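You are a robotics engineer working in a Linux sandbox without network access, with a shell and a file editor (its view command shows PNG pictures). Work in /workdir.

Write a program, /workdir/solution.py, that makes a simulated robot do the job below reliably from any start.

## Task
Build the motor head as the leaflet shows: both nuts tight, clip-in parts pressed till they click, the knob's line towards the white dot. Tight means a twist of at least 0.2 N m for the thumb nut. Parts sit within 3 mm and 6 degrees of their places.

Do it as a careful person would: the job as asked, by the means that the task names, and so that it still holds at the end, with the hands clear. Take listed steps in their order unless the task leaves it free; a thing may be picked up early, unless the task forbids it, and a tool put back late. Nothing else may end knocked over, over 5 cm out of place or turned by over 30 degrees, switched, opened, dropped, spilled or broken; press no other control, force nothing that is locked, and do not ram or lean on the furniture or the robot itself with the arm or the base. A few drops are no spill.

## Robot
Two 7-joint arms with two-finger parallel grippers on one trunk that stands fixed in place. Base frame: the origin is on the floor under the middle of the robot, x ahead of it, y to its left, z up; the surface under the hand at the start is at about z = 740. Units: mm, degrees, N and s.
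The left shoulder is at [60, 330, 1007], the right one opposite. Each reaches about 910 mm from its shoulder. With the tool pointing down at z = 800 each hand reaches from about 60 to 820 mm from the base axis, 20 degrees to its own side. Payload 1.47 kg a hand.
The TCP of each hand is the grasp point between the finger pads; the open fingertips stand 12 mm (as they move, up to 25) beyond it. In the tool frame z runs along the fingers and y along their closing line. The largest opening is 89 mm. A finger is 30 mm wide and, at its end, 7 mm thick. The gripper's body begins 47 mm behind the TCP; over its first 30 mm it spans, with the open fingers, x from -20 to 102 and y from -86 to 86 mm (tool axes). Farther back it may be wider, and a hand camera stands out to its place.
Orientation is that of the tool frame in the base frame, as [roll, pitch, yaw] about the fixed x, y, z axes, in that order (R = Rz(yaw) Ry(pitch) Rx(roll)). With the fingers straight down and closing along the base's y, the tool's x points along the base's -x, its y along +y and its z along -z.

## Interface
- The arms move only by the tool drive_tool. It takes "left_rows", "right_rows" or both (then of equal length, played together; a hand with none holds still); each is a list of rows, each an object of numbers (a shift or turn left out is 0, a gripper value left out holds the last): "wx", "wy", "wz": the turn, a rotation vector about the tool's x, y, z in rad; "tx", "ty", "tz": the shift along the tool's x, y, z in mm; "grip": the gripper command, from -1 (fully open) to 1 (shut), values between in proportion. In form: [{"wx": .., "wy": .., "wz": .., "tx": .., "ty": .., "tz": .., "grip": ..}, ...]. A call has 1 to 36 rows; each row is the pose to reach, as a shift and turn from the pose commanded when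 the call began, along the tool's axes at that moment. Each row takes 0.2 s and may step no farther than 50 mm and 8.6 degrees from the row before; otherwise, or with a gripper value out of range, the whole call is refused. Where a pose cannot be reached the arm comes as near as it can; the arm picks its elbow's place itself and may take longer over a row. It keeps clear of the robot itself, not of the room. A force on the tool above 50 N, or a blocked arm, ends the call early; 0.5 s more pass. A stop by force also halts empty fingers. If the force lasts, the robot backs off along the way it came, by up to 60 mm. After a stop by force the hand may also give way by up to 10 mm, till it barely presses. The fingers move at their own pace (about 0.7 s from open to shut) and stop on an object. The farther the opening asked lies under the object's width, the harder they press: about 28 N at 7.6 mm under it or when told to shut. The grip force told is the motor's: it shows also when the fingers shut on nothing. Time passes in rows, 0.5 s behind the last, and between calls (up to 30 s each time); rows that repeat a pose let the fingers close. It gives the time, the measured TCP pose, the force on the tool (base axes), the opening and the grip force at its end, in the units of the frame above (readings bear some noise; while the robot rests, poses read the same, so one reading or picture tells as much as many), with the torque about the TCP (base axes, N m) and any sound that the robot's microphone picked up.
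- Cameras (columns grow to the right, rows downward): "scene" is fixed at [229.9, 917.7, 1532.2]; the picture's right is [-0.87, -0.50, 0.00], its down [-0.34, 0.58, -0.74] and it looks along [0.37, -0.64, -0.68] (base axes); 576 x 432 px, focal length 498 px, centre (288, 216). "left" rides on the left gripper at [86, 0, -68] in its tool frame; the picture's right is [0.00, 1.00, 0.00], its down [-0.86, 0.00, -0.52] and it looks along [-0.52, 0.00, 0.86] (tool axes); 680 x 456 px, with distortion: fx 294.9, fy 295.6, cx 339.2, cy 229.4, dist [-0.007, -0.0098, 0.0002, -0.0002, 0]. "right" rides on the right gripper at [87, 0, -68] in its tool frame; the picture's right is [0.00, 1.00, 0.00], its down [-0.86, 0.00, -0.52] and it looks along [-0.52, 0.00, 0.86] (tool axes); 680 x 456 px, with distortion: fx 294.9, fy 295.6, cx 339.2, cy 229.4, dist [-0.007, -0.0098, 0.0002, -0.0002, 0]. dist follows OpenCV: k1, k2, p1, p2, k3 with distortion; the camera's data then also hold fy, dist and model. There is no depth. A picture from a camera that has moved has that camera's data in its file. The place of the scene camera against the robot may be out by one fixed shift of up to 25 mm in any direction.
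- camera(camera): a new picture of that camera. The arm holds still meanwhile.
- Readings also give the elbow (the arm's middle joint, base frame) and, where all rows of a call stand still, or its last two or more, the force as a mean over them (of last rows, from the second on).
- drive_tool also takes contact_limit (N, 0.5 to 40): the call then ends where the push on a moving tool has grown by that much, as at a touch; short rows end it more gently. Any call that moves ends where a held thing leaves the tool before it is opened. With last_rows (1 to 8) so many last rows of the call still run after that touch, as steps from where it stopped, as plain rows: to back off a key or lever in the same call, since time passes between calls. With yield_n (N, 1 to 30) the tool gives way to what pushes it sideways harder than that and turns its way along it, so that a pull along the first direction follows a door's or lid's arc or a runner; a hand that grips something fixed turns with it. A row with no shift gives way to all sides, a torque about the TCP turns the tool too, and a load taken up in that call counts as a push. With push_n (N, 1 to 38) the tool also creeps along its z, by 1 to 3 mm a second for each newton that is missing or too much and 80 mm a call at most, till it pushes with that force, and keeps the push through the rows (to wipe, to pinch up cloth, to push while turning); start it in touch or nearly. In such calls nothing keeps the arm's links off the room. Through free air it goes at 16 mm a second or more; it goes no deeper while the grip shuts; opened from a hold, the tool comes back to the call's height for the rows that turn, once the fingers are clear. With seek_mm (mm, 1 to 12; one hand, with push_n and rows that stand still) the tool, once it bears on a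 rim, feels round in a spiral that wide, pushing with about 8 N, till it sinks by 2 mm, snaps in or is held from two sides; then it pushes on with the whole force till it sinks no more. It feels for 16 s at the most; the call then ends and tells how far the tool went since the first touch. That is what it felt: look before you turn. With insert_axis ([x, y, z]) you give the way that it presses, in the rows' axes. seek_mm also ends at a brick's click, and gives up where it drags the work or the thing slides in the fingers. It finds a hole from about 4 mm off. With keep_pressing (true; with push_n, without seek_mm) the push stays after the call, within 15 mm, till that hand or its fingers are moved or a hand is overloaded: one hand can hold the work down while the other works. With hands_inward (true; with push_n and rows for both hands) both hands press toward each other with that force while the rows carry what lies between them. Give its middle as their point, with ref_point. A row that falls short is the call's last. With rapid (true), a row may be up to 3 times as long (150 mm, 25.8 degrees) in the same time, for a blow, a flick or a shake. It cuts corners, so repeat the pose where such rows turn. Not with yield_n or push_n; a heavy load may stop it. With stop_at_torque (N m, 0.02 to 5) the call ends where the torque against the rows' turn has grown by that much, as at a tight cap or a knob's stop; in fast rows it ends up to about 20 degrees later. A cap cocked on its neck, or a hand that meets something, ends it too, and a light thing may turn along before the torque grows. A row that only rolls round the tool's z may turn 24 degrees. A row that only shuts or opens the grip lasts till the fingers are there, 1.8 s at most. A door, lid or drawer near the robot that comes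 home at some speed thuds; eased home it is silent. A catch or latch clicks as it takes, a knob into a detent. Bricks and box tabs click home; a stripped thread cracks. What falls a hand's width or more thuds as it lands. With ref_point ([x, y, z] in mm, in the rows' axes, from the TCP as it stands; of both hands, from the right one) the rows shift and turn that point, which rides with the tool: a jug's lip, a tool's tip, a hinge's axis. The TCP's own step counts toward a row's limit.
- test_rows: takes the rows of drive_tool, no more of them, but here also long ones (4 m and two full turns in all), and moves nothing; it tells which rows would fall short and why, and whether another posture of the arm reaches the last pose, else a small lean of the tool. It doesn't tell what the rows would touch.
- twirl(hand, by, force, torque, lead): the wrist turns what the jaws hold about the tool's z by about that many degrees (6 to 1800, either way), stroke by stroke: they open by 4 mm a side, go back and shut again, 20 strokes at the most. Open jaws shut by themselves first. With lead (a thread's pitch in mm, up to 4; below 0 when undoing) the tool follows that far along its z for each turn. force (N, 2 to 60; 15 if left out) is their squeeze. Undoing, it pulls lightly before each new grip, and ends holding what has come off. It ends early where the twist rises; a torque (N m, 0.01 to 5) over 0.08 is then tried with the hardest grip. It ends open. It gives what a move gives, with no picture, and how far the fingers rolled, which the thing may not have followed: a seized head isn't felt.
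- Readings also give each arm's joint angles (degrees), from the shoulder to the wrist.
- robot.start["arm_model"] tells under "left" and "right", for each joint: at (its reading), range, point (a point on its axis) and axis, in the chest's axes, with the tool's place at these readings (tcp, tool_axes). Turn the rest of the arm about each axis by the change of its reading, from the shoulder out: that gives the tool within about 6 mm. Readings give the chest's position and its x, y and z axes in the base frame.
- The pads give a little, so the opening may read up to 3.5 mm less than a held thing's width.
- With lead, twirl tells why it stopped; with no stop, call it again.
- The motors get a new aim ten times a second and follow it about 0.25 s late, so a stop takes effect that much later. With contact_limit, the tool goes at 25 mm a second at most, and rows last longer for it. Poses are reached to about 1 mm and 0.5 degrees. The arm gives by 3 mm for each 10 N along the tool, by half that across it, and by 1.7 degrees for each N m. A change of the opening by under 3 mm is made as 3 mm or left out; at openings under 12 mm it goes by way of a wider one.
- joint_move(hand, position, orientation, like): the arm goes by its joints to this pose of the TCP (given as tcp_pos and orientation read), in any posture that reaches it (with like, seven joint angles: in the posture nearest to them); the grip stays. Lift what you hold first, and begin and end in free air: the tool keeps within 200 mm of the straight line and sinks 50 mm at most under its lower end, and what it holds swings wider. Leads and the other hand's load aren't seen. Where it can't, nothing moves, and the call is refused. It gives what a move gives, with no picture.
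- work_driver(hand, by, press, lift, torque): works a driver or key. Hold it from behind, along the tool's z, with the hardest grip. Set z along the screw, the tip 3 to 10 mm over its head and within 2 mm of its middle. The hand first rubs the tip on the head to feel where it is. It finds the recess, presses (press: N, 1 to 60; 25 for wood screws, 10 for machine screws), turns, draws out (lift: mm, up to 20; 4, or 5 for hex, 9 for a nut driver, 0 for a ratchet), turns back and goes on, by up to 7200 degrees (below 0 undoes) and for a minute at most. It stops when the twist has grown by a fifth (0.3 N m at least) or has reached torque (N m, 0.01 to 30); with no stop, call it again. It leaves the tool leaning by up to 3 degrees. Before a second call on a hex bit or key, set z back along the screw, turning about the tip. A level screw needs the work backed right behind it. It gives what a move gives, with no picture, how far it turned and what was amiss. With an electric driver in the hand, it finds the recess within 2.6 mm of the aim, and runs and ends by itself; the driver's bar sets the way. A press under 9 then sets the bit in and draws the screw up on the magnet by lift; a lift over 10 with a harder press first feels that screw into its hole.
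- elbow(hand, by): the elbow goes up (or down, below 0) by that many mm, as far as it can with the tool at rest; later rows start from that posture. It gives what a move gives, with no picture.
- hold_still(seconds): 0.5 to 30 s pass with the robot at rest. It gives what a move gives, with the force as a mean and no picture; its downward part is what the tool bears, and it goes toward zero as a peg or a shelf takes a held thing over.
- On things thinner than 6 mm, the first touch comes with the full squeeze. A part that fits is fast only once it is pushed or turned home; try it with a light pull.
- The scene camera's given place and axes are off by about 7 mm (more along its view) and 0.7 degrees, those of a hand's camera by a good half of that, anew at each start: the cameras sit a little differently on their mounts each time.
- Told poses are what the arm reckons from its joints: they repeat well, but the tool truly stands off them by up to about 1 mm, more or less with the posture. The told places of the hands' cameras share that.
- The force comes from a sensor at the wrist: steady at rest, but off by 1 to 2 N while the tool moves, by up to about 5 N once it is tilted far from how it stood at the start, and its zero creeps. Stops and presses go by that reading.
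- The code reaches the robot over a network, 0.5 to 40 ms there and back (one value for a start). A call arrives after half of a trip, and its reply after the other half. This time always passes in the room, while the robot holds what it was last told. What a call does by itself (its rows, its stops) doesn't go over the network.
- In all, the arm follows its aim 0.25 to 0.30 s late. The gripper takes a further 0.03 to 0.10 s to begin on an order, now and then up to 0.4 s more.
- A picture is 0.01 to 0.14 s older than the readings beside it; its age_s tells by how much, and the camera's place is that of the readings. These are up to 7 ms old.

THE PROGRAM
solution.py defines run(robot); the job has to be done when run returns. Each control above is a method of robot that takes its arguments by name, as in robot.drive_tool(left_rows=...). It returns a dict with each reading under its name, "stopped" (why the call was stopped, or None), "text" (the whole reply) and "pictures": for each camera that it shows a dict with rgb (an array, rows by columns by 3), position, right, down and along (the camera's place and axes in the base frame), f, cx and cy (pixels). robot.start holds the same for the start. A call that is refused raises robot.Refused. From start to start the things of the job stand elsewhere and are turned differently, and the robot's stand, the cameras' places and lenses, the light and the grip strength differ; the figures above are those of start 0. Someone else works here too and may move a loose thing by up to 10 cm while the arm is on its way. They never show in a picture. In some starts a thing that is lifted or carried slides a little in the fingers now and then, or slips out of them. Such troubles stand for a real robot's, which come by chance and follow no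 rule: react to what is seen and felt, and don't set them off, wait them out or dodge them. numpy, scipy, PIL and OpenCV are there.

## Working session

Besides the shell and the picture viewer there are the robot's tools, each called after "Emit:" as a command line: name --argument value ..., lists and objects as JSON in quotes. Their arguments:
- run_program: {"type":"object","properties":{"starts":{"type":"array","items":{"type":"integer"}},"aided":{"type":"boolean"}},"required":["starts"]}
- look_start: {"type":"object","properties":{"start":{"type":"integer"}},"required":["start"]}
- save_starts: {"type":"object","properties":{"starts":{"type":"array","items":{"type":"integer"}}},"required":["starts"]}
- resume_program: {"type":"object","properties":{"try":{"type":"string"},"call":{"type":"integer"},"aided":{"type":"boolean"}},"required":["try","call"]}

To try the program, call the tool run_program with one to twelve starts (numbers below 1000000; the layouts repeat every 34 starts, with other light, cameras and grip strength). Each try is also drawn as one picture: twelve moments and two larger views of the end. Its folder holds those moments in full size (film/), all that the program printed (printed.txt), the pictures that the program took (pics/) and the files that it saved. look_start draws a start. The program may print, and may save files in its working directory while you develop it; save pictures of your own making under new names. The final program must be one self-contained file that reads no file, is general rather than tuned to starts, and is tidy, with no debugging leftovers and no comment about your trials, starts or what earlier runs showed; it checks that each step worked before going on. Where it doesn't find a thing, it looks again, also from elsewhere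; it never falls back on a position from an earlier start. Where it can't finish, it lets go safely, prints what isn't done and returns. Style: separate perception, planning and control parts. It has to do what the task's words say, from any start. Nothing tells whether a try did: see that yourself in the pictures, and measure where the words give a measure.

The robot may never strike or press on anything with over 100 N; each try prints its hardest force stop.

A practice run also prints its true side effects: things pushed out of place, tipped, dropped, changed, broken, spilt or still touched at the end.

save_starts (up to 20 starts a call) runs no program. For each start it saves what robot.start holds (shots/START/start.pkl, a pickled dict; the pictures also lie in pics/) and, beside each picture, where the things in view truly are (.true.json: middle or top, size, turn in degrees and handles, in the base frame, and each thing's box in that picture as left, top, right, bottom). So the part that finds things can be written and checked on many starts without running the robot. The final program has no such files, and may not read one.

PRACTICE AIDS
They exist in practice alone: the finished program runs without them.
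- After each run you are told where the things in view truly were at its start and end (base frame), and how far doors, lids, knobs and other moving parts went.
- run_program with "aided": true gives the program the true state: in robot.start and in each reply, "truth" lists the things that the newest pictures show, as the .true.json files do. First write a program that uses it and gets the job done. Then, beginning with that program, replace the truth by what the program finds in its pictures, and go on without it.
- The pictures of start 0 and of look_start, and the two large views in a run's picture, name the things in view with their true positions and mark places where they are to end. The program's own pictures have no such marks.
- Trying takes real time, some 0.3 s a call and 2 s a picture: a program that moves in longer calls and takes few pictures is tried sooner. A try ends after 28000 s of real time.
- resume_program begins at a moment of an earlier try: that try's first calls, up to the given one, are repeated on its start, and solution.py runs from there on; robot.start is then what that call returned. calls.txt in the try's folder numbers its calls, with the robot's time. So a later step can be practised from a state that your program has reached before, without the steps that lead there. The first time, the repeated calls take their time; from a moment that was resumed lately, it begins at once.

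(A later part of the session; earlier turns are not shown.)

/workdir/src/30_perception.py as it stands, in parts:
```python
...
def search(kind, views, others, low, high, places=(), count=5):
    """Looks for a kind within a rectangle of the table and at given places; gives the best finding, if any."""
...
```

```bash
cd /workdir && sed -n 230,779p src/40_planning.py
```

```text
@functools.lru_cache(maxsize=None)
def grasps_of(kind):
    """All ways to hold a kind, in its own frame, leaving out those that its symmetries give."""
    found = []
    for grip, pitch in itertools.product(kind.grips, range(-165, 181, 15)):
        up = X if grip.axis is Z else Z
        centred = grip.axis is not Z and not np.any(grip.centre[:2])
        for side in (1,) if centred and (kind.order != 1 or grip.headings > 1) else (1, -1):
            if abs(pitch) > grip.steepest or grip.axis is Z and not 0 <= pitch < 360 / (kind.order or 360):
                continue
            y = side * grip.axis
            rotation = np.stack([np.cross(y, -up), y, -up], 1) @ turn(Y, pitch)[:3, :3]
            places, costs = pad_places(grip, pitch)
            positions = grip.centre - places @ rotation.T[::2]
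            tips, body = (np.vstack(sets) @ rotation.T for sets in zip(*map(hand_points, grip.openings)))
            body = body[np.linalg.norm(body + positions.mean(0) - kind.shape.centre, axis=1) < kind.shape.radius + 40]
            free = kind.shape.clearance(positions[:, None] + tips).min(1) > -1
            free &= kind.shape.clearance(positions[:, None] + body).min(1, initial=9) > 2.5
            for spin in spins("z", 2 * np.pi * np.arange(grip.headings) / grip.headings) if free.any() else ():
                found.append(Grasps(grip, spin @ rotation, positions[free] @ spin.T, costs[free]))
    return found


def handy(tool):
    """Whether a tool points no higher than level, with its fingers side by side and its camera not underneath."""
    return tool[2, 2] < 0.02 and abs(tool[2, 1]) < 0.3 and tool[2, 0] > -0.6


class Site:
    """A pose of a part, lying free or set into a base, with what it costs each hand to hold it there in each way."""

    def __init__(self, kind, place, relief, base=None, penalty=0.0, fall=0.0):
        self.kind, self.pose, self.base, self.fall = kind, place, base, fall
        self.entry = kind.entry if base else 0.0
        families = grasps_of(kind)
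        ends = np.cumsum([0] + [len(family.costs) for family in families])
        self.costs = np.full((len(HANDS), ends[-1]), np.inf)
        self.tools, stances = np.zeros(self.costs.shape + (4, 4)), []
        for index, frame in itertools.product(range(len(families)), place @ np.array(kind.symmetries(24))):
            stance = self._stance(families[index], frame, relief)
            if stance is not None:
                stances.append((np.arange(ends[index], ends[index + 1]), *stance))
        if not stances:
            return
        typical = np.array([tools[costs.argmin()] for _, tools, costs in stances])
        headroom = 165 if base and kind in (MOTOR, COVER) else 45
        for h, hand in enumerate(HANDS):
            (joints, low), (_, high) = (best_postures(hand, shift(z=up) @ typical, relief) for up in (0, headroom))
            to_wrists = forward(hand, joints)[2] - typical[:, :3, 3]
            for (rows, tools, costs), strain, to_wrist in zip(stances, np.maximum(low, high), to_wrists):
                within = np.linalg.norm(tools[:, :3, 3] + to_wrist - SHOULDER[hand], axis=1) < WRIST_REACH
                better = within & (costs + strain + penalty < self.costs[h, rows])
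                self.costs[h, rows[better]] = (costs + strain + penalty)[better]
                self.tools[h, rows[better]] = tools[better]

    def _stance(self, family, frame, relief):
        """The tool's poses for some grasps and their costs. A part may be let go a gap above a seat that it has entered."""
        rotation = frame[:3, :3] @ family.rotation
        tilt = 180 - lean(rotation)
        if not handy(rotation):
            return None
        positions = moved(frame, family.positions)
        screwed = self.kind is NUT and self.entry > 0
        allowed = 0.0 if screwed else max(self.entry - 4, self.fall)
        lift = hand_lift(relief, rotation, positions, family.grip.openings, TIGHT) + 1.2
        free = lift <= allowed
        if screwed:
            free &= (tilt < 1) & (np.linalg.norm(family.positions[:, :2], axis=1) < 0.1)
        if not free.any():
            return None
        gaps, cramped = np.maximum(lift, 0), np.zeros(len(lift))
        cramped[free] = hand_lift(relief, rotation, positions[free], family.grip.openings, ROOMY) + 2.5 - gaps[free]
        shallow = np.maximum(min(self.entry, 9) - self.entry + gaps, 0)
        costs = ((tilt / 30) ** 2 + 15 * abs(rotation[2, 1]) + np.clip(cramped, 0, 4) + 2 * shallow
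                 + np.minimum(gaps, 1) + 0.1 * gaps)
        tools = np.tile(pose(rotation), (len(positions), 1, 1))
        tools[:, :3, 3] = positions
        return tools, np.where(free, costs, np.inf)


@dataclass(eq=False)
class Transfer:
    """One move of a part by one hand."""
    part: Thing
    hand: str
    grip: Grip
    take: np.ndarray          # the tool's pose at the part
    place: np.ndarray = None  # the part's pose at its goal
    base: Thing = None        # what it is set into there


def link_costs(start, goal):
    return start.costs + goal.costs + np.concatenate([family.costs for family in grasps_of(start.kind)])


def link(part, start, goal):
    """The move from one site to another with the best grasp."""
    families, costs = grasps_of(part.kind), link_costs(start, goal)
    index = np.unravel_index(costs.argmin(), costs.shape)
    family = families[np.searchsorted(np.cumsum([len(f.costs) for f in families]), index[1], "right")]
    place = goal.tools[index] @ inverse(start.tools[index]) @ start.pose
    return Transfer(part, HANDS[index[0]], family.grip, start.tools[index], place, goal.base)


def plan_grasps(world, part, base=None):
    """Each hand's best grasp on a part where it is, the better one first; then rough ones."""
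    relief = relief_without(world, part)
    site = Site(part.kind, part.pose, relief, base)
    while np.isfinite(site.costs).any():
        grasp = link(part, site, site)
        site.costs[HANDS.index(grasp.hand)] = np.inf
        yield grasp
    yield from plan_pinches(part, relief) if base is None else ()


def plan_pinches(part, relief):
    """Each hand's best grasp on whatever sticks out farthest to the sides, which may be askew to the part."""
    surface, options = moved(part.pose, np.r_[part.kind.shape.points, part.kind.shape.hull]), []
    for angle, tilt in itertools.product(range(0, 360, 3), (0, 20, -20, 40, -40)):
        rotation = (turn(Z, angle) @ turn(X, 180) @ turn(Y, tilt))[:3, :3]
        local = surface @ rotation
        ends = np.array([local[np.abs(local[:, 1] - end(local[:, 1])) < 1.5].mean(0) for end in (np.min, np.max)])
        grip, middle = Grip(Y, round(np.ptp(local[:, 1]))), ends.mean(0)
        skew = np.linalg.norm(ends[1, ::2] - ends[0, ::2]) / grip.width
        if grip.width > 70 or skew > 0.35:
            continue
        asides, depths = ground_grid((-12, 3), (12, 6), 1.5, 0).reshape(-1, 3).T[:2]
        insets = PAD_HALF_WIDTH - np.ptp(ends[:, 0]) / 2 - np.abs(asides)
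        positions = np.c_[middle[0] + asides, middle[1] + 0 * asides,
                          ends[:, 2].max() + depths - fingertip(grip.width)] @ rotation.T
        tight, *roomy = (hand_lift(relief, rotation, positions, grip.openings, m) > -1.2 for m in (TIGHT, 3, 4))
        costs = np.where(tight | (insets < 2.5), np.inf, 15 * skew - np.minimum(insets, 7) - depths + 2 * sum(roomy))
        options.append((costs.min() + (tilt / 30) ** 2, pose(rotation, positions[costs.argmin()]), grip))
    if not options:
        return []
    costs, tools, grips = zip(*options)
    totals = np.array([costs + best_postures(hand, np.array(tools), relief)[1] for hand in HANDS])
    best = sorted(zip(totals.min(1), HANDS, totals.argmin(1)))
    return [Transfer(part, hand, grips[k], tools[k]) for total, hand, k in best if np.isfinite(total)]


def misfit(part, seat):
    """How far a part is off a seat: sideways, upwards and in angle."""
    offsets = [inverse(seat) @ part.pose @ symmetry for symmetry in part.kind.symmetries(1)]
    angles = [angle_between(offset, UPRIGHT) if part.kind.order else lean(offset) for offset in offsets]
    x, y, z = offsets[np.argmin(angles)][:3, 3]
    return np.hypot(x, y), z, min(angles)


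def lodged(world, kind, seat):
    """A part that has entered a seat already, if there is one."""
    for part in world.loose():
        aside, height, angle = misfit(part, seat)
        if part.kind is kind and aside < 2.5 and abs(height) < kind.entry - 1 and angle < 6:
            return part
    return None


# ---- Moving a part to its seat, with stops on the way where one grasp won't do ----

STOP_COST = 9.0
NEST_PLAY = 7.0  # how far a part may lean as it is set into the rack


def free_spots(world, part, relief, count, carrier=None, keep_off=()):
    """Roomy places for a part, some way from each other and off some (point, radius).

    They lie well within reach of the hand that builds, and of the one that carries the part, or else of both by turns."""
    kind, builder = part.kind, nearest_hand((world.of(DECK) or [part])[0].centre)
    bare = (relief.heights[::5, ::5] <= TABLE_TOP).astype(np.uint8)
    grid = ground_grid(Relief.CORNER, Relief.CORNER + Relief.SIZE - 5, 5, TABLE_TOP)
    room = np.min([5 * cv2.distanceTransform(bare, cv2.DIST_L2, 5), world.table.inset(grid) - 20,
                   *(np.linalg.norm((grid - point)[..., :2], axis=2) - radius for point, radius in keep_off)], 0)
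    ranges = {hand: np.linalg.norm((grid - SHOULDER[hand])[..., :2], axis=2) for hand in HANDS}
    merit = (np.interp(room - kind.shape.radius, (-88, 12, 60), (-300, 12, 60)) - 0.3 * np.maximum(ranges[builder] - 560, 0)
             - 0.3 * np.maximum(380 - np.minimum(*ranges.values()), 0) - 0.03 * np.linalg.norm(grid - part.centre, axis=2))
    farther = ranges[carrier] if carrier else np.maximum(*ranges.values())
    narrowest = (kind.shape.high - kind.shape.low)[:2].min() / 2
    merit[(room < narrowest + 12) | (farther > 790) & bool(carrier)], spots = -np.inf, []
    for k in range(count):
        shared = merit - 0.3 * np.maximum(farther - 600, 0) * bool(carrier or k % 2)
        if np.isfinite(shared.max()):
            spots.append(grid[np.unravel_index(shared.argmax(), merit.shape)])
            merit[np.linalg.norm(grid - spots[-1], axis=2) < 70] = -np.inf
    return spots


def stands_clear(kind, place, relief, table):
    """Whether a part in a pose keeps some way off all other things and off the table's edges."""
    outline = moved(place, kind.shape.edges[:, :3]) * (1, 1, 0) + TABLE_TOP * Z
    return relief.lift(outline, 12) <= 0 and table.inset(outline).min() > 30


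def stops(kind, spot, relief, table, fall=0.0):
    """Sites at a spot on the table where a part can be put down, or let fall a little, to be taken anew."""
    for rest in kind.rests + tuple(r for r in kind.rare_rests if abs(r[2, 2]) < 0.5):
        standing = rest is UPRIGHT
        span = 360 / (kind.order or 360) if standing else 360
        for angle in np.arange(0, span, 30):
            place = shift(*spot[:2]) @ turn(Z, angle) @ kind.resting(rest)
            if stands_clear(kind, place, relief, table):
                yield Site(kind, place, relief, penalty=0 if standing else 2, fall=fall)


def plan_transfer(world, part, base, seat, left_out=()):
    """The first move of the cheapest chain of moves that brings a part to its seat; None if there is none."""
    kind, relief = part.kind, relief_without(world, part, *left_out)
    start, goal = Site(kind, part.pose, relief), Site(kind, base.pose @ seat, relief, base)
    if not (np.isfinite(start.costs).any() and np.isfinite(goal.costs).any()):
        return None
    total, best = link_costs(start, goal).min(), goal
    if total < 2.2 * STOP_COST:
        return link(part, start, goal)
    sites = [Site(kind, rack.pose @ nest @ turn(X, tilt), relief, rack, STOP_COST + abs(tilt))
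             for rack, nest in world.berths(kind, NESTS) if lodged(world, kind, rack.pose @ nest) is None
             for tilt in (0, NEST_PLAY, -NEST_PLAY)]
    for spot in free_spots(world, part, relief, 6):
        sites += stops(kind, spot, relief, world.table)
        onward = [link_costs(site, goal).min() for site in sites]
        hopeful = [(sites[k], onward[k]) for k in np.argsort(onward)[:8]]
        for site, direct in zip(sites, onward):
            first = link_costs(start, site).min() + STOP_COST
            if first < total:
                rest = min([direct] + [link_costs(site, other).min() + STOP_COST + last for other, last in hopeful])
                if first + rest < total:
                    best, total = site, first + rest
        if total < 4 * STOP_COST:
            break
    trace("plan", kind.name, total)
    return link(part, start, best) if np.isfinite(total) else None


def plan_set_down(world, transfer, grasp, keep_off=()):
    """A roomy place off the deck for a part in a grasp: in a usual way if that can be, else as it was taken; or None.

    Where the fingertips reach the table first, the part is let go a little above it."""
    part, kind, relief = transfer.part, transfer.part.kind, relief_without(world, transfer.part)
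    spots = free_spots(world, part, relief, 12, transfer.hand, [*keep_off, *((d.centre, 190) for d in world.of(DECK))])
    usual = [kind.resting(rest) @ symmetry for rest in kind.rests for symmetry in kind.symmetries(24)]
    as_taken = [kind.resting(pose((transfer.take @ inverse(grasp))[:3, :3]))]
    for (ways, fall), spot in itertools.product(((usual, 0), (usual, 6), (as_taken, 0), (as_taken, 12)), spots):
        places = [shift(*spot[:2], fall) @ turn(Z, angle) @ way
                  for way in ways if handy(way @ grasp) for angle in range(0, 360, 30)]
        tools = [place @ grasp for place in places if stands_clear(kind, place, relief, world.table)]
        tool = easiest(transfer.hand, tools, transfer.grip.openings, relief) if tools else None
        if tool is not None:
            return shift(z=-fall) @ tool @ inverse(grasp)
    return None


def plan_aside(world, part, keep_off=()):
    """A move that puts a part down at a roomy place; None if there is none."""
    for transfer in plan_grasps(world, part):
        place = plan_set_down(world, transfer, inverse(part.pose) @ transfer.take, keep_off)
        if place is not None:
            return replace(transfer, place=place, base=None)
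    return None


def plan_toppling(world, part):
    """A move that turns a part more upright, and lets it go a little above the table; None if there is none."""
    relief = relief_without(world, part)
    start = Site(part.kind, part.pose, relief)
    sites = [site for spot in free_spots(world, part, relief, 3) for site in stops(part.kind, spot, relief, world.table, 14)
             if lean(site.pose) < lean(part.pose) - 30]
    costs = [link_costs(start, site).min() for site in sites]
    return link(part, start, sites[np.argmin(costs)]) if np.isfinite(costs).any() else None


def blockers(world, part, base, seat):
< truncated lines 272-281 >
... moves.items() if other is not earlier}
                moves = fewer if plan_transfer(world, part, base, seat, fewer) else moves
            return list(moves.values())
    return []


@dataclass(eq=False)
class Slide:
    """A shift of a thing over what it lies on, by fingers that come down with some opening and then shut."""
    thing: Thing
    hand: str
    take: np.ndarray
    way: np.ndarray
    opening: int
    force: float  # the most that it may take


def nudging_poses(surface, way, relief):
    """Poses in which the shut fingertips stand just behind a part's surface, with room to push it along a way."""
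    tips, ahead = hand_points(0)[0], unit(way)
    steps = np.linspace(0, 1, 12)[:, None] * way
    for roll, (tilt, bearing) in itertools.product(range(0, 360, 90), [(0, 0), *itertools.product((20, 40), range(0, 360, 30))]):
        tool = turn(turn(Z, bearing)[:3, 0], tilt) @ turn(Z, heading(way) + roll) @ turn(X, 180)
        ends = moved(tool, tips)
        ends = ends[ends[:, 2] < ends[:, 2].min() + np.ptp(surface[:, 2])]
        place = surface.mean(0) - ends.mean(0)
        place += ((surface @ ahead).min() - ((ends + place) @ ahead).max() - 3) * ahead
        tool[:3, 3] = *place[:2], surface[:, 2].min() + 3 - ends[:, 2].min()
        if hand_lift(relief, tool[:3, :3], tool[:3, 3] + steps, (0,), TIGHT).max() < 0:
            yield tool


def plan_nudge(world, part):
    """A push with the shut fingers that slides a part to where there is more room; None if there is none."""
    surface, relief = moved(part.pose, part.kind.shape.points), relief_without(world, part)
    ways = 45 * spins("z", np.radians(np.arange(0, 360, 15.0)))[..., 0]
    swept = surface[::3] + np.linspace(0, 1, 6)[:, None, None, None] * ways[:, None]
    beside = [thing for thing in world.others(part) if moved(thing.pose, thing.kind.shape.hull)[:, 2].max() > part.centre[2]]
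    rooms = clearance(swept, beside, 60).min(2)
    for k in np.argsort(-rooms[-1]):
        if rooms[:, k].min() > min(rooms[0, k], 0) - 1 and world.table.inset(swept[-1, k]).min() > 40:
            tools = list(nudging_poses(surface, ways[k], relief))
            for hand in HANDS if tools else ():
                reaching = np.isfinite(best_postures(hand, shift(*ways[k]) @ np.array(tools), relief)[1])
                take = easiest(hand, np.array(tools)[reaching], (0,), relief)
                if take is not None:
                    return Slide(part, hand, take, ways[k], 0, 5)
    return None


def next_move(world, parts, base, seat):
    """The next move towards having one of some parts in a seat: of that part, or of what is in its way.

    A part that stands askew on something goes by way of the table."""
    parts = sorted(parts, key=lambda part: distance(part.pose, base.pose @ seat))
    righting = (plan_aside(world, part) for part in parts
                if 8 < lean(part.pose) < 60 and part.pose[2, 3] > TABLE_TOP + DECK_FLOOR)
    direct = (plan_transfer(world, part, base, seat) for part in parts)
    toppling = (plan_toppling(world, part) for part in parts if not part.kind.is_resting(part.pose))
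    clearing = (move for part in parts for move in blockers(world, part, base, seat))
    freeing = (plan_aside(world, part, [(part.centre, 40)]) or plan_nudge(world, part) for part in parts)
    return next(filter(None, itertools.chain(righting, direct, toppling, clearing, freeing)), None)


# ---- Making ready ----

VERTICAL_REACH = 690.0  # from the shoulder, with the tool straight down over the cover
LONGEST_DRAG = 42.0     # of the deck, in all
WELL_WALL = Grip(Y, 6, (0, 67.3, 20.5))  # the centre is where the fingertips go


def finished_build(deck):
    """All parts as they will sit on a deck, in the order of the steps."""
    frames, parts = {DECK: deck.pose}, []
    for kind, base_kind, seat in STEPS:
        frames[kind] = frames[base_kind] @ seat
        parts.append(Thing(kind, frames[kind]))
    return parts


def boxed_in(world, deck):
    """The loose parts that couldn't be taken any more when their turn has come, or only just."""
    loose = world.loose()
    for part in loose:
        if apart(part.centre, deck.centre) < 280 and part.kind.shape.radius < 100:
            nearer = Thing(DECK, shift(*4 * unit((part.centre - deck.centre) * (1, 1, 0))) @ deck.pose)
            earlier = itertools.takewhile(lambda thing: thing.kind is not part.kind, finished_build(nearer))
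            if not np.isfinite(Site(part.kind, part.pose, Relief([*world.others(*loose), *earlier], world.table)).costs).any():
                yield part


def dragging_pose(hand, deck, way, relief):
    """The pose in which the fingers hold the wall of the deck's well, about in line with a way; None if there is none."""
    held = shift(*WELL_WALL.centre) @ turn(X, 180) @ shift(z=-fingertip(WELL_WALL.openings[1]))
    tools = [deck.pose @ turn(Z, angle) @ held @ turn(Z, roll) for angle in range(0, 360, 15) for roll in (0, 180)]
    return easiest(hand, [tool for tool in tools if abs(dot(tool[:3, 1], unit(way))) > 0.7], WELL_WALL.openings[1:], relief)


def plan_drag(world, deck, wanted, dragged):
    """The next move towards shifting the deck about some way: the drag, or a move of what is in its way; or None."""
    hand, relief, options = nearest_hand(deck.centre), relief_without(world), []
    for angle in (0, 15, -15, 30, -30, 45, -45):
        length = min(np.linalg.norm(wanted) / np.cos(np.radians(angle)), LONGEST_DRAG)
        way = turn(Z, angle)[:3, :3] @ unit(wanted) * length
        swept = moved(deck.pose, DECK.shape.points[::3]) + np.linspace(0.2, 1.1, 5)[:, None, None] * way
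        hit = [thing for thing in world.others(*world.built()) if clearance(swept, [thing], 5).min() < 3]
        if all(thing in world.loose() for thing in hit) and np.linalg.norm(dragged + way) < LONGEST_DRAG + 1:
            take = dragging_pose(hand, deck, way, relief)
            if take is not None:
                options.append((len(hit) + abs(angle) / 25, Slide(deck, hand, take, way, WELL_WALL.openings[1], 28), hit))
    if not options:
        return None
    _, drag, hit = min(options, key=lambda option: option[0])
    return plan_aside(world, hit[0]) if hit else drag


def next_chore(world, deck, dragged):
    """The next move towards having no part boxed in and all seats within reach; None if there is none to be made."""
    for part in boxed_in(world, deck):
        move = plan_aside(world, part) or plan_drag(world, deck, 18 * unit((deck.centre - part.centre) * (1, 1, 0)), dragged)
        if move:
            return move
    seats = np.array([part.pose[:3, 3] for part in finished_build(deck) if part.kind is not POST])
    farthest = max((SHOULDER[nearest_hand(deck.centre)] - seats) * (1, 1, 0), key=np.linalg.norm)
    excess = np.linalg.norm(farthest) - VERTICAL_REACH
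    return plan_drag(world, deck, excess * unit(farthest), dragged) if excess > 5 else None


# ---- Pressing, looking and getting there ----

def easiest(hand, tools, openings, relief, like=None):
    """Of some poses of the tool the most upright one with room around it and little strain; None if none will do."""
    joints, strains = best_postures(hand, np.array(tools), relief, like=like)
    costs = strains + [(180 - lean(tool)) / 2 for tool in tools] + (0 if like is None else np.abs(joints - like).sum(1) / 60)
    best, least = None, np.inf
    for k in np.argsort(costs):
        if costs[k] >= least:
            break
        tight, roomy = (hand_lift(relief, tools[k][:3, :3], tools[k][:3, 3], openings, m) for m in (TIGHT, ROOMY))
        if tight < 0.5 and costs[k] + 3 * (roomy > 0) < least:
            best, least = tools[k], costs[k] + 3 * (roomy > 0)
    return best


def pressing_pose(hand, point, opening, relief, like):
    """The pose in which the fingertips bear on a point from above; None if there is none."""
    tools = []
    for tilt, angle in itertools.product((0, 15, -15, 30), range(0, 360, 15)):
        edge = shift(15.5 * np.sign(tilt), 0, -fingertip(opening))
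        tools.append(shift(*point) @ turn(Z, angle) @ turn(X, 180) @ turn(Y, tilt) @ edge)
    return easiest(hand, tools, (opening,), relief, like)


def release_gap(relief, tool, grip, kind):
    """How far above its seat a part has to be let go for want of room for the hand; None if it wouldn't have entered."""
    gaps = (hand_lift(relief, tool[:3, :3], tool[:3, 3], grip.openings, margin) + 0.6 * margin for margin in (TIGHT, 1, 0))
    return next((max(gap, 0) for gap in gaps if gap <= kind.entry - 3), None)


def next_offset(kind, misses):
    """Where to feel next for a part's place: near where it was seen, off earlier misses, and towards the deeper ones."""
    spots = ground_grid((-5, -5), (5, 5), 0.25, 0).reshape(-1, 3)
    merit = -dot(spots, spots) / (2 * 1.6 ** 2)
    for offset, height in misses:
        square = ((spots - offset / kind.stride) ** 2).sum(1)
        depth = np.clip(np.median([h for _, h in misses]) - height, -1, 2)
        merit += np.log(1 - 0.97 * np.exp(-square / (2 * 0.75 ** 2))) + 0.7 * depth * np.exp(-square / (2 * 1.5 ** 2))
    return spots[merit.argmax()] * kind.stride


def promising(kind, height, misses):
    """Whether a part that has stopped at a height is likely to have found the mouth of its place."""
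    heights = [h for _, h in misses]
    return height < kind.entry - 1.2 or len(heights) > 1 and height < min(min(heights) + 0.3, max(heights) - 0.8)


CAMERA_IN_TOOL = pose(Rotation.from_matrix([[0, -0.857, -0.516], [1, 0, 0], [0, -0.516, 0.857]]).as_matrix(), (86.5, 0, -68))


def looking_pose(eye, target, bearing):
    """The tool's pose in which its camera looks at a target, with the picture's top towards a bearing."""
    along, top = unit(np.subtract(target, eye, dtype=float)), turn(Z, bearing)[:3, 0]
    down = unit(dot(top, along) * along - top)
    return pose(np.stack([np.cross(down, along), down, along], 1), eye) @ inverse(CAMERA_IN_TOOL)


def viewpoint(hand, point, side, relief, like):
    """A pose at the height of travel whose camera sees a place from about one side; None if there is none."""
    inward, height = unit((SHOULDER[hand] - point) * (1, 1, 0)), relief.level + 125 - point[2]
    pulls, bearings = np.array(list(itertools.product((0, 60, 130, 220, -80), range(0, 360, 30)))).T
    tools = np.array([looking_pose(point + 110 * turn(Z, side)[:3, 0] + pull * inward + height * Z, point, bearing)
                      for pull, bearing in zip(pulls, bearings)])
    joints, strains = best_postures(hand, tools, relief, like=like)
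    costs = strains + np.abs(joints - like).sum(1) / 60 + np.abs(pulls) / 12
    for k in np.argsort(costs)[:np.isfinite(costs).sum()]:
        if hand_lift(relief, tools[k][:3, :3], tools[k][:3, 3], (OPEN,), 12) < -10:
            return tools[k]
    return None


def parking_pose(hand):
    return shift(270, -620 * SIDE[hand], 1080) @ turn(Z, -55 * SIDE[hand]) @ turn(X, 180)


def ladder(hand, tool, opening, load, relief, like=None):
    """Poses from a tool's pose up to the height of travel, as straight up as the arm can go, and the top's posture.

    The posture is None if the arm can't get there without changing its way of bending."""
    rise = max(relief.level - lowest_point(tool, opening, load), 0)
    inward, rungs, joints = unit((SHOULDER[hand] - tool[:3, 3]) * (1, 1, 0)), [], None
    for height in np.linspace(0, rise, 2 + int(rise / 45)):
        for pull in (0, 8, 16, 30, 50, 80, -20, -50) if height else (0,):
            rung = shift(*(height * Z + pull * inward)) @ tool
            joints = posture_for(hand, rung, relief, like)
            if joints is not None and (like is None or not height or np.abs(joints - like).max() < 60):
                like = joints
                break
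        else:
            rung, joints = shift(z=height) @ tool, None
        rungs.append(rung)
    return rungs, joints


def swing_is_clear(hand, start, goal, points, relief):
    """Whether some points on the tool stay high and go fairly straight in a move by the joints."""
    shares = np.linspace(0, 1, 21)[:, None]
    tools, elbows, wrists = forward(hand, start + shares * (goal - start))
    swept, places = points @ tools[:, :3, :3].transpose(0, 2, 1) + tools[:, None, :3, 3], tools[:, :3, 3]
    chord = places[0] + shares * (places[-1] - places[0])
    lifts = np.array([relief.lift(swept, 20) + 12, forearm_lift(relief, elbows, wrists) + 10,
                      relief.level - 15 - swept[..., 2].min(1)])
    tilts = np.array([180 - lean(tool) for tool in tools])
    return ((lifts.max(1) <= lifts[:, [0, -1]].max(1, initial=0) + 2).all() and tilts.max() < tilts[[0, -1]].max() + 12
            and np.linalg.norm(places - chord, axis=1).max() < 130 and places[:, 2].min() > places[[0, -1], 2].min() - 30)


def vias(hand, start, goal, points, relief):
    """Postures above the way from one posture to another, with the tool as it comes or more upright; and their strains."""
    ends = forward(hand, np.array([start, goal]))[0][:, :3, 3]
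    for share in np.linspace(0, 1, 5):
        like = start + share * (goal - start)
        passing, chord, tools = forward(hand, like)[0], ends[0] + share * (ends[1] - ends[0]), []
        ahead = SHOULDER[hand] * (1, 1, 0) + 480 * unit((chord - SHOULDER[hand]) * (1, 1, 0))
        for righting, place, extra in itertools.product((0, 0.5, 1), (passing[:3, 3], chord, ahead), (8, 70)):
            tool = turn(unit(np.cross(passing[:3, 2], -Z)), righting * (180 - lean(passing))) @ passing
            tool[:3, 3] = *place[:2], chord[2]
            tools.append(shift(z=extra + max(relief.level - moved(tool, points)[:, 2].min(), 0)) @ tool)
        tools = np.array([tool for tool in tools if relief.lift(moved(tool, points), 20) < -20]).reshape(-1, 4, 4)
        yield from (via for via in zip(*best_postures(hand, tools, relief, like=like)) if np.isfinite(via[1]))


def route(hand, start, goal, opening, load, relief):
    """The postures of the shortest safe way by the joints from one posture to another; None if there is none."""
    points = np.vstack([hand_points(opening)[0][::8], hand_points(opening)[1][::4], load])
    if swing_is_clear(hand, start, goal, points, relief):
        return goal[None]
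    nodes, strains = map(np.array, zip((start, 0), (goal, 0), *vias(hand, start, goal, points, relief)))
    gaps = np.linalg.norm(nodes[:, None] - nodes, axis=2)
    queue, reached = [(0.0, 0.0, [0])], set()
    while queue:
        _, length, path = heapq.heappop(queue)
        if path[-1] in reached or len(path) > 1 and not swing_is_clear(hand, *nodes[path[-2:]], points, relief):
            continue
        if path[-1] == 1:
            return nodes[path[1:]]
        reached.add(path[-1])
        for k in set(range(len(nodes))) - reached:
            longer = length + gaps[path[-1], k] + 3 * strains[k] + 30
            heapq.heappush(queue, (longer + gaps[k, 1], longer, path + [k]))
    return None
```

```bash
cd /workdir && cat devtail.py; cat sm.py; cat lg.sh; cat ed.py; cat m.py
```

```text
# ---------------- dev tail ----------------
import pickle, time, os, traceback
cv2.setNumThreads(1)
np.set_printoptions(precision=2, suppress=True, linewidth=200)
_log = open('log.txt', 'a'); _n = {'calls': 0, 'img': 0, 't': 0}
KINDS = {k.name: k for k in list(globals().values()) if isinstance(k, Kind)}
def _w(*a): print(*a, file=_log, flush=True)
def _delta(a, b, frame=np.eye(4)):
    R = frame[:3, :3].T
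    return 'd%s r%s' % (R @ (b.centre - a.centre), np.degrees(R @ rotation_vector(b.pose @ inverse(a.pose))))
def _img(v, things, tag):
    _n['img'] += 1; s = 1.5
    im = cv2.resize(v.image.astype(np.uint8)[..., ::-1], None, fx=s, fy=s, interpolation=cv2.INTER_CUBIC)
    for t in things:
        f = find_edges(v, t, 1)
        if f is not None:
            for p in (v.project(f[0])[0] + .5) * s - .5: cv2.circle(im, (int(p[0] * 8), int(p[1] * 8)), 5, (255, 255, 0), -1, cv2.LINE_AA, 3)
    name = 'i%03d_%s' % (_n['img'], tag.replace(' ', '_').replace("'", ''))
    cv2.imwrite(name + '.jpg', im, [1, 88]); return name
def _state(W):
    return dict(cams={h: (c.offset, c.pivot, c.table_tone) for h, c in W.cameras.items()}, table=W.table and (W.table.low, W.table.high),
                things=[(t.kind.name, t.pose, W.seats.get(t)) for t in W.things])
def _restore(W, d):
    for h, c in d['cams'].items(): W.cameras[h].offset, W.cameras[h].pivot, W.cameras[h].table_tone = c
    W.table = Table(*d['table']); W.things = []
    for n, p, s in d['things']:
        W.things.append(Thing(KINDS[n], p))
        if s is not None: W.seats[W.things[-1]] = s
    order = [k for k, _, _ in STEPS]; W.seats = dict(sorted(W.seats.items(), key=lambda kv: order.index(kv[0].kind)))
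NAMES = {'head deck': DECK, 'motor gasket': GASKET, 'built motor': MOTOR, 'motor mount': MOUNT, 'exhaust filter': FILTER, 'head cover': COVER, 'air filter pad': PAD, 'silencer block': SILENCER, 'cord post': POST, 'speed board': BOARD, 'round capacitor': CAPACITOR, 'square relay': RELAY, 'thumb nut': NUT, 'red rocker': ROCKER, 'pilot lens': LAMP, 'speed knob': KNOB, 'air grille': CAP, 'clip-in handle': HANDLE}
def _truth(job, part, held=False):
    """logs (aided runs only) where the part and anything that differs from the model truly is"""
    if 'truth' not in job.arm.robot.start: return
    r = job.arm.robot.camera(camera='scene'); _n['calls'] += 1; W = job.world
    tr = r['truth']; tr = tr['things'] if isinstance(tr, dict) else tr
    deck = [x for x in tr if x['name'] == 'head deck']
    for x in tr:
        k = NAMES.get(x['name']); c = np.array(x.get('centre') or x.get('top'), float); ts = W.of(k) if k else []
        if not k: continue
        t = min(ts, key=lambda t: np.linalg.norm(t.centre - c), default=None)
        if held:
            if t is part: _w(' HELD', k.name, 'true-model in tool', (job.arm.tool[:3, :3].T @ (c - t.centre)).round(1), 'tilt %.0f/%.0f yaw %.1f/%.1f' % (x['tilt'], lean(t.pose), x['yaw'], heading(t.pose[:3, 0])))
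        elif t is None or t is part or np.linalg.norm(t.centre - c) > 5:
            rel = turn(Z, -deck[0]['yaw'])[:3, :3] @ (c - deck[0]['centre']) + (0, 0, 78 - k.shape.centre[2]) if deck else c
            _w(' TRUE' if t is part else ' DIFF', k.name, c, 'in deck', rel.round(1), 'yaw %.1f tilt %.1f' % ((x['yaw'] - (deck[0]['yaw'] if deck else 0) + 180) % 360 - 180, x['tilt']), 'model off', t and (t.centre - c).round(1))
class Halt(Exception): pass
def trace(tag, *a):
    if tag == 'call':
        arm, control, args, r = a; _n['calls'] += 1; _n['t'] = r.get('time', _n['t'])
        if control == 'camera':
            p = dict(r['pictures'][arm.hand]); p['rgb'] = cv2.imencode('.png', p['rgb'])[1]
            pickle.dump(dict(pic=p, hand=arm.hand, tool=arm.tool, opening=arm.opening, world=_state(arm.world), held=arm.part and arm.world.things.index(arm.part)), open('c%04d.pkl' % _n['calls'], 'wb'))
            _w('  #%d camera' % _n['calls']); return
        rows = args.get(arm.hand + '_rows'); x = ''
        if rows: x = '%dr %s' % (len(rows), ' '.join('%s=%.2f' % kv for kv in rows[-1].items() if abs(kv[1]) > .004 or kv[0] == 'grip')) + ' ' + ' '.join('%s=%s' % kv for kv in args.items() if 'rows' not in kv[0])
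        if control == 'joint_move': x = 'dq%.0f' % np.abs(arm.joints - args['like']).max()
        extra = [l for l in r['text'].split('\n') if not re.match(r'(left|right)[_ ]|time|chest|truth', l) and "as much as was asked" not in l and "stops so far" not in l and l.strip()]
        _w('  #%d %.0fs %s %s %s p%s F%s w%.1f %s %s' % (_n['calls'], _n['t'], arm.hand[0], control[:5], x, arm.tool[:3, 3], arm.reading('ft_force'), arm.reading('grip_width'), 'STOP' if r['stopped'] else '', ' | '.join(extra)[:300]))
    elif tag == 'track':
        t, f, views = a; _w(' track', t.kind.name, 'q%.1f s%.2f' % (f.quality, f.support), _delta(t, f.thing), _img(views[-1], [f.thing], t.kind.name))
    elif tag == 'hand':
        t, k, o, v = a; _w(' hand', t.kind.name, *['q%.1f s%.2f %s;' % (f.quality, f.support, _delta(t, f.thing, v.hand.pose)) for f in (k, o)], _img(v, [k.thing], 'hand'))
    elif tag == 'after':
        t, job, seat = a; _truth(job, t)
    elif tag == 'SETBACK':
        _w('SETBACK', str(a[0])[:200], 'call', _n['calls']); _truth(a[1], None)
    elif tag == 'peck':
        n, aim, tool, off, gap = a; R = turn(Z, 90 - heading(tool[:3, 1]))[:3, :3]
        _w(' peck', n, 'aim', (R @ (aim - tool)[:3, 3])[:2], 'at', R @ off, 'gap %.1f' % gap)
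    elif tag == 'find':
        f = a[1]
        if f is None or f.quality < 3.2 or f.support < .55: _w(' find', a[0], f and 'q%.1f s%.2f %s' % (f.quality, f.support, f.thing.centre))
    elif tag == 'transfer':
        tr = a[0]; t = tr.part; put = tr.place @ inverse(t.pose) @ tr.take
        _w('TRANSFER', t.kind.name, t.centre, 'lean %.0f %s tilt %.0f>%.0f w%.0f%s to %s' % (lean(t.pose), tr.hand, 180 - lean(tr.take), 180 - lean(put), tr.grip.width, ' PINCH' if tr.grip.patch is None else '', tr.base.kind.name if tr.base else 'table %s' % tr.place[:3, 3]))
    elif tag == 'gone':
        if a[2] > .15 * a[1] + 3: _w(' gone?', a[0].kind.name, a[1], a[2])
    elif tag == 'refind':
        f = a[1]; _w(' refind', a[0], f and 'q%.1f s%.2f %s lean %.0f %s' % (f.quality, f.support, f.thing.centre, lean(f.thing.pose), _img(a[2][0], [f.thing], 'refind')))
    elif tag == 'hold':
        job, f, change = a; _w(' hold', f.thing.kind.name, 'change %.2f s%.2f q%.1f dw%.1f' % (change, f.support, f.quality, job.arm.width - job.arm.held_width)); _truth(job, job.arm.part, True)
    elif tag == 'step':
        if a[0] == STOP: _w('STEP', a[0], 'stop call', _n['calls']); _truth(a[1], None); raise Halt()
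        _w('STEP', a[0], STEPS[a[0]][0].name, 'call', _n['calls'], 'sim %.0f cpu %.0f' % (_n['t'], time.process_time()))
        pickle.dump(dict(_state(a[1].world), calls=_n['calls']), open('step%02d.pkl' % a[0], 'wb'))
    else: _w(' ' + tag, *[round(float(x), 2) if isinstance(x, (float, np.floating)) else x for x in a])
RESUME = None
STOP = None
def run(robot):
    job = Job(robot)
    try:
        if RESUME:
            d = pickle.load(open('/workdir/%s/step%02d.pkl' % RESUME, 'rb')); _restore(job.world, d); _n['calls'] = d['calls']
            job.arms['left'].call('hold_still', seconds=0.5); job.stirred = RESUME[1] == 0
        left = job.build(); print('left', len(left)); _w('LEFT', len(left)); _truth(job, None)
    except Halt: pass
    except Exception: _w(traceback.format_exc()); raise
    finally: _w('END sim %.0f cpu %.0f' % (_n['t'], time.process_time()))
"""sm.py RUN [steps]: one line per step"""
import sys,re,glob
for d in sorted(glob.glob('/workdir/runs/'+sys.argv[1]+'*')):
    print('==',d[-11:]);want=[int(a) for a in sys.argv[2:]]
    for blk in open(d+'/log.txt').read().split('STEP ')[1:]:
        L=blk.split('\n');n=int(L[0].split()[0])
        if want and n not in want: continue
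        o=[]
        for l in L:
            f=lambda s:[float(x) for x in re.findall(r'-?\d+\.?\d*',s)]
            if l.startswith('TRANSFER'): o.append('T'+re.search(r'(left|right) tilt (\S+)',l)[1][0]+re.search(r'tilt (\S+)',l)[1]+('' if 'table' in l else '*'))
            elif l.startswith(' peck'): o.append('%.1f'%f(l.split(' at ')[1])[2])
            elif l.startswith(' shoved'): o.append('sh%.1f'%f(l)[-1])
            elif l.startswith(' lowered'): o.append('low%.1f'%f(l)[-1])
            elif l.startswith(' felt'): o.append('f%.1f'%f(l)[-1])
            elif l.startswith(' lies'): o.append('lies%.1f/%.1f'%tuple(f(l)[-2:]))
            elif l.startswith(' drag'): o.append('DRAG')
            elif l.startswith('SETBACK'): o.append('<'+' '.join(l.split()[2:-2][-6:])[:40]+'>')
            elif l.startswith(' TRUE'): o.append('TRUE'+re.sub(r'\s+',' ',l[l.index('in deck')+7:l.index('model')]))
            elif l.startswith('Traceback'): o.append('CRASH')
            if 'heard' in l: o.append('('+re.search(r'heard: *([a-z ,]+)',l)[1].strip()+')')
        print(n,L[0].split(' call')[0].split()[-1],' '.join(o)[:420])
#!/bin/bash
# lg.sh RUN STEP [grep-pattern]: the log of one step
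f=$(ls -d /workdir/runs/$1*|head -1)/log.txt
awk -v s="$2" '/^STEP/{on=($2==s)} on' $f | grep -E "${3:-^ ?[A-Za-z]}" | cut -c1-${W:-170}
def edit(p):
    import glob
    p=glob.glob('/workdir/src/%s*'%p)[0] if p[0].isdigit() else p
    def rep(a,b):
        s=open(p).read();assert s.count(a)==1,(a,s.count(a));open(p,'w').write(s.replace(a,b))
    def cut(a,b,new):
        s=open(p).read();assert s.count(a)==1,(a,s.count(a));i=s.index(a);j=s.index(b,i+1) if b else len(s);open(p,'w').write(s[:i]+new+s[j:])
    return rep,cut
import sys,glob,cv2
from util import sheet
r=sorted(glob.glob('/workdir/runs/'+sys.argv[1]+'*'))[0]
ims=[]
for n in sys.argv[2:]:
    f=glob.glob(r+'/i%03d_*'%int(n))[0];im=cv2.resize(cv2.imread(f),None,fx=.62,fy=.62,interpolation=cv2.INTER_AREA);cv2.putText(im,f.split('/')[-1],(3,14),0,.5,(255,255,255));ims.append(im)
sheet(ims,min(len(ims),3) if len(ims)!=4 else 2,'v/a.png')
```

```bash
cd /workdir && ./py - <<'E'
import glob,re,numpy as np
for d in sorted(glob.glob('runs/03*')):
    L=open(d+'/log.txt').read().split('\n');cam=0
    for i,l in enumerate(L):
        if l.endswith(' camera'): cam=int(l.split()[0][1:])
        if l.startswith('TRANSFER'): tr=l;n=0
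        m=re.match(r' hold (.*) change (\S+) s(\S+) q(\S+) dw(\S+)',l)
        if m:
            n+=1
            H=[x for x in L[i+1:i+3] if x.startswith(' HELD')]
            R=[]
            for x in H:
                h=re.search(r'\[(.*)\] tilt (\S+)/(\S+) yaw (\S+)/(\S+)',x);v=np.array([float(a) for a in h[1].split()])
                t=min(abs(float(h[2])-float(h[3])),abs(180-float(h[2])-float(h[3])))
                R.append((np.linalg.norm(v),t,v))
            if R:
                o,t,v=min(R,key=lambda r:r[0])
                if o<40 and (o>=2.8 or t>=4): print(d[6:8],d[-2:],cam,n,m[1][-9:],re.search(r'tilt \S+ w\d+',tr)[0][5:],v,'t%.0f'%t,'c',m[2],'s',m[3],'dw',m[5])
E
```

```text
30 55 785 1 tor mount 15>15 w42 [-2.1  0.4  4.2] t1 c 1.00 s 0.70 dw 0.0
30 55 788 2 tor mount 15>15 w42 [-1.6 -0.1  5.1] t1 c 2.03 s 0.68 dw 0.0
31 43 690 1 ilot lens 0>90 w14 [11.8  0.6  0.5] t0 c 0.05 s 0.32 dw 0.0
31 43 693 2 ilot lens 0>90 w14 [11.5  0.8  0.7] t0 c 0.09 s 0.22 dw 0.0
31 43 866 1 rocker 0>0 w18 [ 0.3 -0.8  3. ] t0 c 1.46 s 0.58 dw 0.0
31 43 869 2 rocker 0>0 w18 [ 0.4 -0.5  3.3] t0 c 1.29 s 0.61 dw 0.0
31 47 1122 1 vent cap 0>0 w59 [-2.2 -1.7  1.5] t0 c 0.22 s 0.70 dw 0.0
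31 60 1020 1 vent cap 0>0 w59 [-1.3 -1.4  2.1] t0 c 0.42 s 0.60 dw 0.0
31 66 597 1 gasket 45>45 w21 [ 0.2 -2.8  1.2] t0 c 1.98 s 0.51 dw 0.0
31 66 909 1 rocker 0>0 w33 [-0.   0.  -2.4] t7 c 1.56 s 0.47 dw 0.0
31 66 912 2 rocker 0>0 w33 [-0.  -0.1 -2.2] t7 c 0.84 s 0.41 dw 0.0
32 40 535 1 gasket 30>30 w21 [-3.1  2.1  0.3] t2 c 1.82 s 0.73 dw 0.0
32 41 454 1 gasket 30>30 w21 [-3.3 -2.3 -0.9] t2 c 1.21 s 0.71 dw 0.0
32 43 173 1 eed board 60>30 w68 [-1.  -0.1  0.9] t4 c 0.63 s 0.74 dw 0.0
32 43 176 2 eed board 60>30 w68 [-2.  -0.8  0.9] t4 c 0.50 s 0.58 dw 0.0
32 48 539 2 st filter 15>15 w20 [-0.3 -0.7  2.9] t1 c 0.43 s 0.70 dw 0.0
32 49 528 1 silencer 15>15 w22 [ 2.6  1.  -1. ] t0 c 0.57 s 0.26 dw 0.0
32 49 608 1 gasket 30>30 w21 [-1.1 -1.7  3.2] t4 c 0.73 s 0.81 dw -0.4
33 35 111 1 cord post 20>60 w25 [-1.8  0.2  1.3] t4 c 0.33 s 0.39 dw 0.0
33 35 114 2 cord post 20>60 w25 [-1.6 -0.1  0.4] t4 c 0.43 s 0.47 dw 0.0
33 35 244 1 capacitor 60>30 w22 [0.3 1.  0.5] t6 c 0.37 s 0.38 dw 0.0
33 35 247 2 capacitor 60>30 w22 [ 0.2  1.2 -0.5] t5 c 0.31 s 0.37 dw -0.3
33 35 493 1 gasket 15>15 w21 [-10.9  -1.5   2.6] t13 c 3.67 s 0.34 dw -1.6
33 35 496 2 gasket 15>15 w21 [-10.4  -1.2   2.6] t13 c 4.92 s 0.42 dw -1.6
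33 35 535 1 gasket 0>0 w21 [-0.4 -0.  -0. ] t5 c 0.43 s 0.43 dw 0.0
33 35 538 2 gasket 0>0 w21 [-0.1  0.7  0.2] t5 c 0.36 s 0.44 dw 0.0
33 50 47 1 cord post 20>60 w25 [-2.3 -0.2  2.8] t2 c 0.93 s 0.57 dw 0.0
33 50 50 2 cord post 20>60 w25 [-1.9 -0.5  3.2] t2 c 0.70 s 0.46 dw 0.0
33 50 475 1 silencer 15>15 w22 [-3.  -0.1  3.9] t5 c 0.45 s 0.26 dw 0.0
33 50 478 2 silencer 15>15 w22 [-2.7 -0.1  3.7] t5 c 0.62 s 0.44 dw 0.0
33 53 575 1 silencer 15>15 w22 [-0.9 -0.6  4.8] t4 c 0.41 s 0.30 dw 0.0
33 53 578 2 silencer 15>15 w22 [-1.3 -0.6  4.4] t4 c 1.18 s 0.44 dw 0.0
33 53 739 2 gasket 30>30 w21 [-2.2 -1.9 -1.1] t0 c 1.97 s 0.52 dw 0.0
33 53 879 1 cover 0>0 w52 [-1.2 -0.1  4.2] t0 c 0.37 s 0.15 dw 0.0
33 53 882 2 cover 0>0 w52 [-1.  -0.1  4.9] t0 c 3.12 s 0.60 dw 0.0
33 53 930 2 cover 0>0 w52 [ 0.4 -0.4  5.8] t0 c 3.59 s 0.82 dw 0.0
33 53 1252 1 rocker 0>0 w33 [ 0.5  0.2 -3.2] t11 c 0.27 s 0.37 dw 0.0
33 53 1255 2 rocker 0>0 w33 [ 0.6  0.6 -3. ] t11 c 0.52 s 0.42 dw 0.0
33 53 1633 1 rocker 22>60 w18 [-1.1 -0.4 -0.3] t4 c 0.82 s 0.42 dw 0.0
33 53 1636 2 rocker 22>60 w18 [-1.3  0.3 -0.9] t4 c 0.72 s 0.44 dw 0.0
33 56 424 1 relay 15>15 w22 [2.8 0.9 2.8] t0 c 0.79 s 0.88 dw 0.0
33 56 479 1 silencer 15>15 w22 [ 0.  -1.   2.7] t1 c 0.33 s 0.36 dw 0.0
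33 56 482 2 silencer 15>15 w22 [ 0.4 -0.1  2.8] t1 c 0.36 s 0.34 dw 0.0
33 56 881 1 cover 0>0 w52 [-0.1  0.7  2.9] t0 c 1.45 s 0.42 dw 0.0
33 56 884 2 cover 0>0 w52 [-0.5  1.2  3.3] t0 c 2.29 s 0.63 dw 0.0
33 56 972 2 cover 0>0 w52 [-0.7  1.6  5.4] t0 c 3.28 s 0.86 dw -0.4
33 56 1387 1 knob 0>0 w30 [-0.9 -0.  -4. ] t0 c 1.58 s 0.44 dw 0.0
33 56 1390 2 knob 0>0 w30 [-0.4  0.4 -3.6] t0 c 2.42 s 0.69 dw 0.0
```

```bash
cd /workdir && ./py t_hold.py | cut -d'B' -f1; grep -h "hold cover" runs/03[23]*/log.txt | awk '{printf "%s/%s ", $4,$5}'; echo; W=170 ./lg.sh 033_start53 11 "hand cover|HELD|SETB|peck" | head -24
```

```text
cord post 96 87 s [0.35 0.43 0.62] change [0.48 1.48 1.7 ] 
speed board 48 46 s [0.38 0.5  0.69] change [0.34 0.57 0.64] 
capacitor 58 55 s [0.36 0.48 0.72] change [0.31 0.57 0.66] 
relay 58 52 s [0.68 0.73 0.85] change [0.21 0.52 0.78] 
silencer 90 81 s [0.22 0.32 0.47] change [0.23 0.67 1.17] 
exhaust filter 40 36 s [0.77 0.78 0.86] change [0.18 0.46 0.55] 
gasket 43 29 s [0.42 0.46 0.55] change [0.55 0.84 1.31] 
motor 38 36 s [0.53 0.6  0.68] change [0.24 0.51 0.76] 
motor mount 56 52 s [0.51 0.54 0.64] change [0.38 0.96 1.01] 
cover 74 66 s [0.48 0.49 0.82] change [0.32 0.74 0.97] 
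thumb nut 72 72 s [0.66 0.69 0.76] change [0.33 0.59 0.7 ] 
pilot lens 62 53 s [0.28 0.42 0.55] change [0.2  0.49 0.66] 
rocker 36 22 s [0.35 0.39 0.62] change [0.23 0.77 0.8 ] 
knob 36 25 s [0.47 0.53 0.67] change [0.21 0.41 0.54] 
air filter pad 32 32 s [0.46 0.47 0.58] change [0.3  0.65 0.79] 
vent cap 32 16 s [0.53 0.53 0.7 ] change [0.35 0.49 0.5 ] 
handle 32 25 s [0.64 0.67 0.78] change [0.44 0.88 0.95] 
0.35/s0.84 0.31/s0.85 0.48/s0.83 0.42/s0.83 0.66/s0.87 0.21/s0.90 0.56/s0.88 0.12/s0.87 0.31/s0.87 0.03/s0.89 0.81/s0.90 0.22/s0.91 0.73/s0.73 0.09/s0.75 0.78/s0.84 0.29/s0.81 0.37/s0.15 3.12/s0.60 0.45/s0.83 3.59/s0.82 0.45/s0.52 0.44/s0.53 0.70/s0.87 0.40/s0.87 1.45/s0.42 2.29/s0.63 0.58/s0.87 3.28/s0.86 1.54/s0.53 1.59/s0.54 0.56/s0.53 0.19/s0.50 0.18/s0.83 0.26/s0.82 
 hand cover q1.7 s0.15 d[-0.45 -0.12  0.16] r[-0.04 -0.37 -0.59]; q3.6 s0.80 d[-0.22  0.03  5.5 ] r[ 0.23 -0.19 -0.22]; i198_hand
 HELD cover true-model in tool [-1.2 -0.1  4.2] tilt 0/0 yaw -87.0/-87.1
 hand cover q2.1 s0.20 d[-1.06 -0.08 -0.08] r[ 0.01 -0.16 -0.16]; q3.4 s0.60 d[ 0.19 -0.05  5.15] r[0.01 0.23 0.23]; i199_hand
 HELD cover true-model in tool [-1.  -0.1  4.9] tilt 0/0 yaw -87.0/-86.9
SETBACK the cover has slid in the fingers call 883
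 hand cover q4.3 s0.83 d[-0.62 -0.09  0.1 ] r[-0.11 -0.22  0.05]; q4.4 s0.84 d[-0.61 -0.09  0.1 ] r[-0.12 -0.2   0.03]; i222_hand
 HELD cover true-model in tool [-0.6 -1.4 -0.7] tilt 0/0 yaw -87.0/-86.7
 hand cover q1.8 s0.23 d[-1.81  0.6   0.62] r[-0.   -1.39 -0.17]; q4.0 s0.82 d[0.26 0.91 6.07] r[-0.19  0.14 -0.01]; i223_hand
 HELD cover true-model in tool [ 0.4 -0.4  5.8] tilt 0/0 yaw -87.0/-86.7
SETBACK the cover has slid in the fingers call 931
 hand cover q3.1 s0.52 d[-0.07 -0.18  0.66] r[ 0.04 -0.1  -0.43]; q3.2 s0.54 d[-0.08 -0.2   0.66] r[ 0.03 -0.11 -0.95]; i245_hand
 HELD cover true-model in tool [-0.1  1.2 -0.2] tilt 0/0 yaw 58.0/-86.7
 hand cover q3.4 s0.53 d[-0.13 -0.19  0.58] r[ 0.06 -0.09 -0.16]; q3.4 s0.54 d[-0.13 -0.19  0.58] r[ 0.06 -0.1  -0.38]; i246_hand
 HELD cover true-model in tool [-1.   1.  -0.1] tilt 0/0 yaw 58.0/-86.6
 peck cover aim [0. 0.] at [-0.02  0.32 18.8 ] gap 0.0
 peck cover aim [ 0.34 -1.23] at [ 0.12 -0.84 18.6 ] gap 0.0
 peck cover aim [-1.45  0.11] at [-1.94  0.58 18.7 ] gap 0.0
 peck cover aim [1.45 0.45] at [ 1.1   0.54 18.5 ] gap 0.0
 peck cover aim [-0.23  1.56] at [-0.51  1.97 18.5 ] gap 0.0
 peck cover aim [-1.34 -1.23] at [-1.54 -0.22 18.8 ] gap 0.0
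 peck cover aim [ 1.68 -1.11] at [ 1.55 -0.35 18.8 ] gap 0.0
 peck cover aim [1.  1.9] at [ 0.56  2.29 18.7 ] gap 0.0
 peck cover aim [-0.67 -2.01] at [-0.91 -1.7  18.4 ] gap 0.0
 peck cover aim [ 0.79 -2.12] at [ 0.7  -1.78 18.9 ] gap 0.0
```

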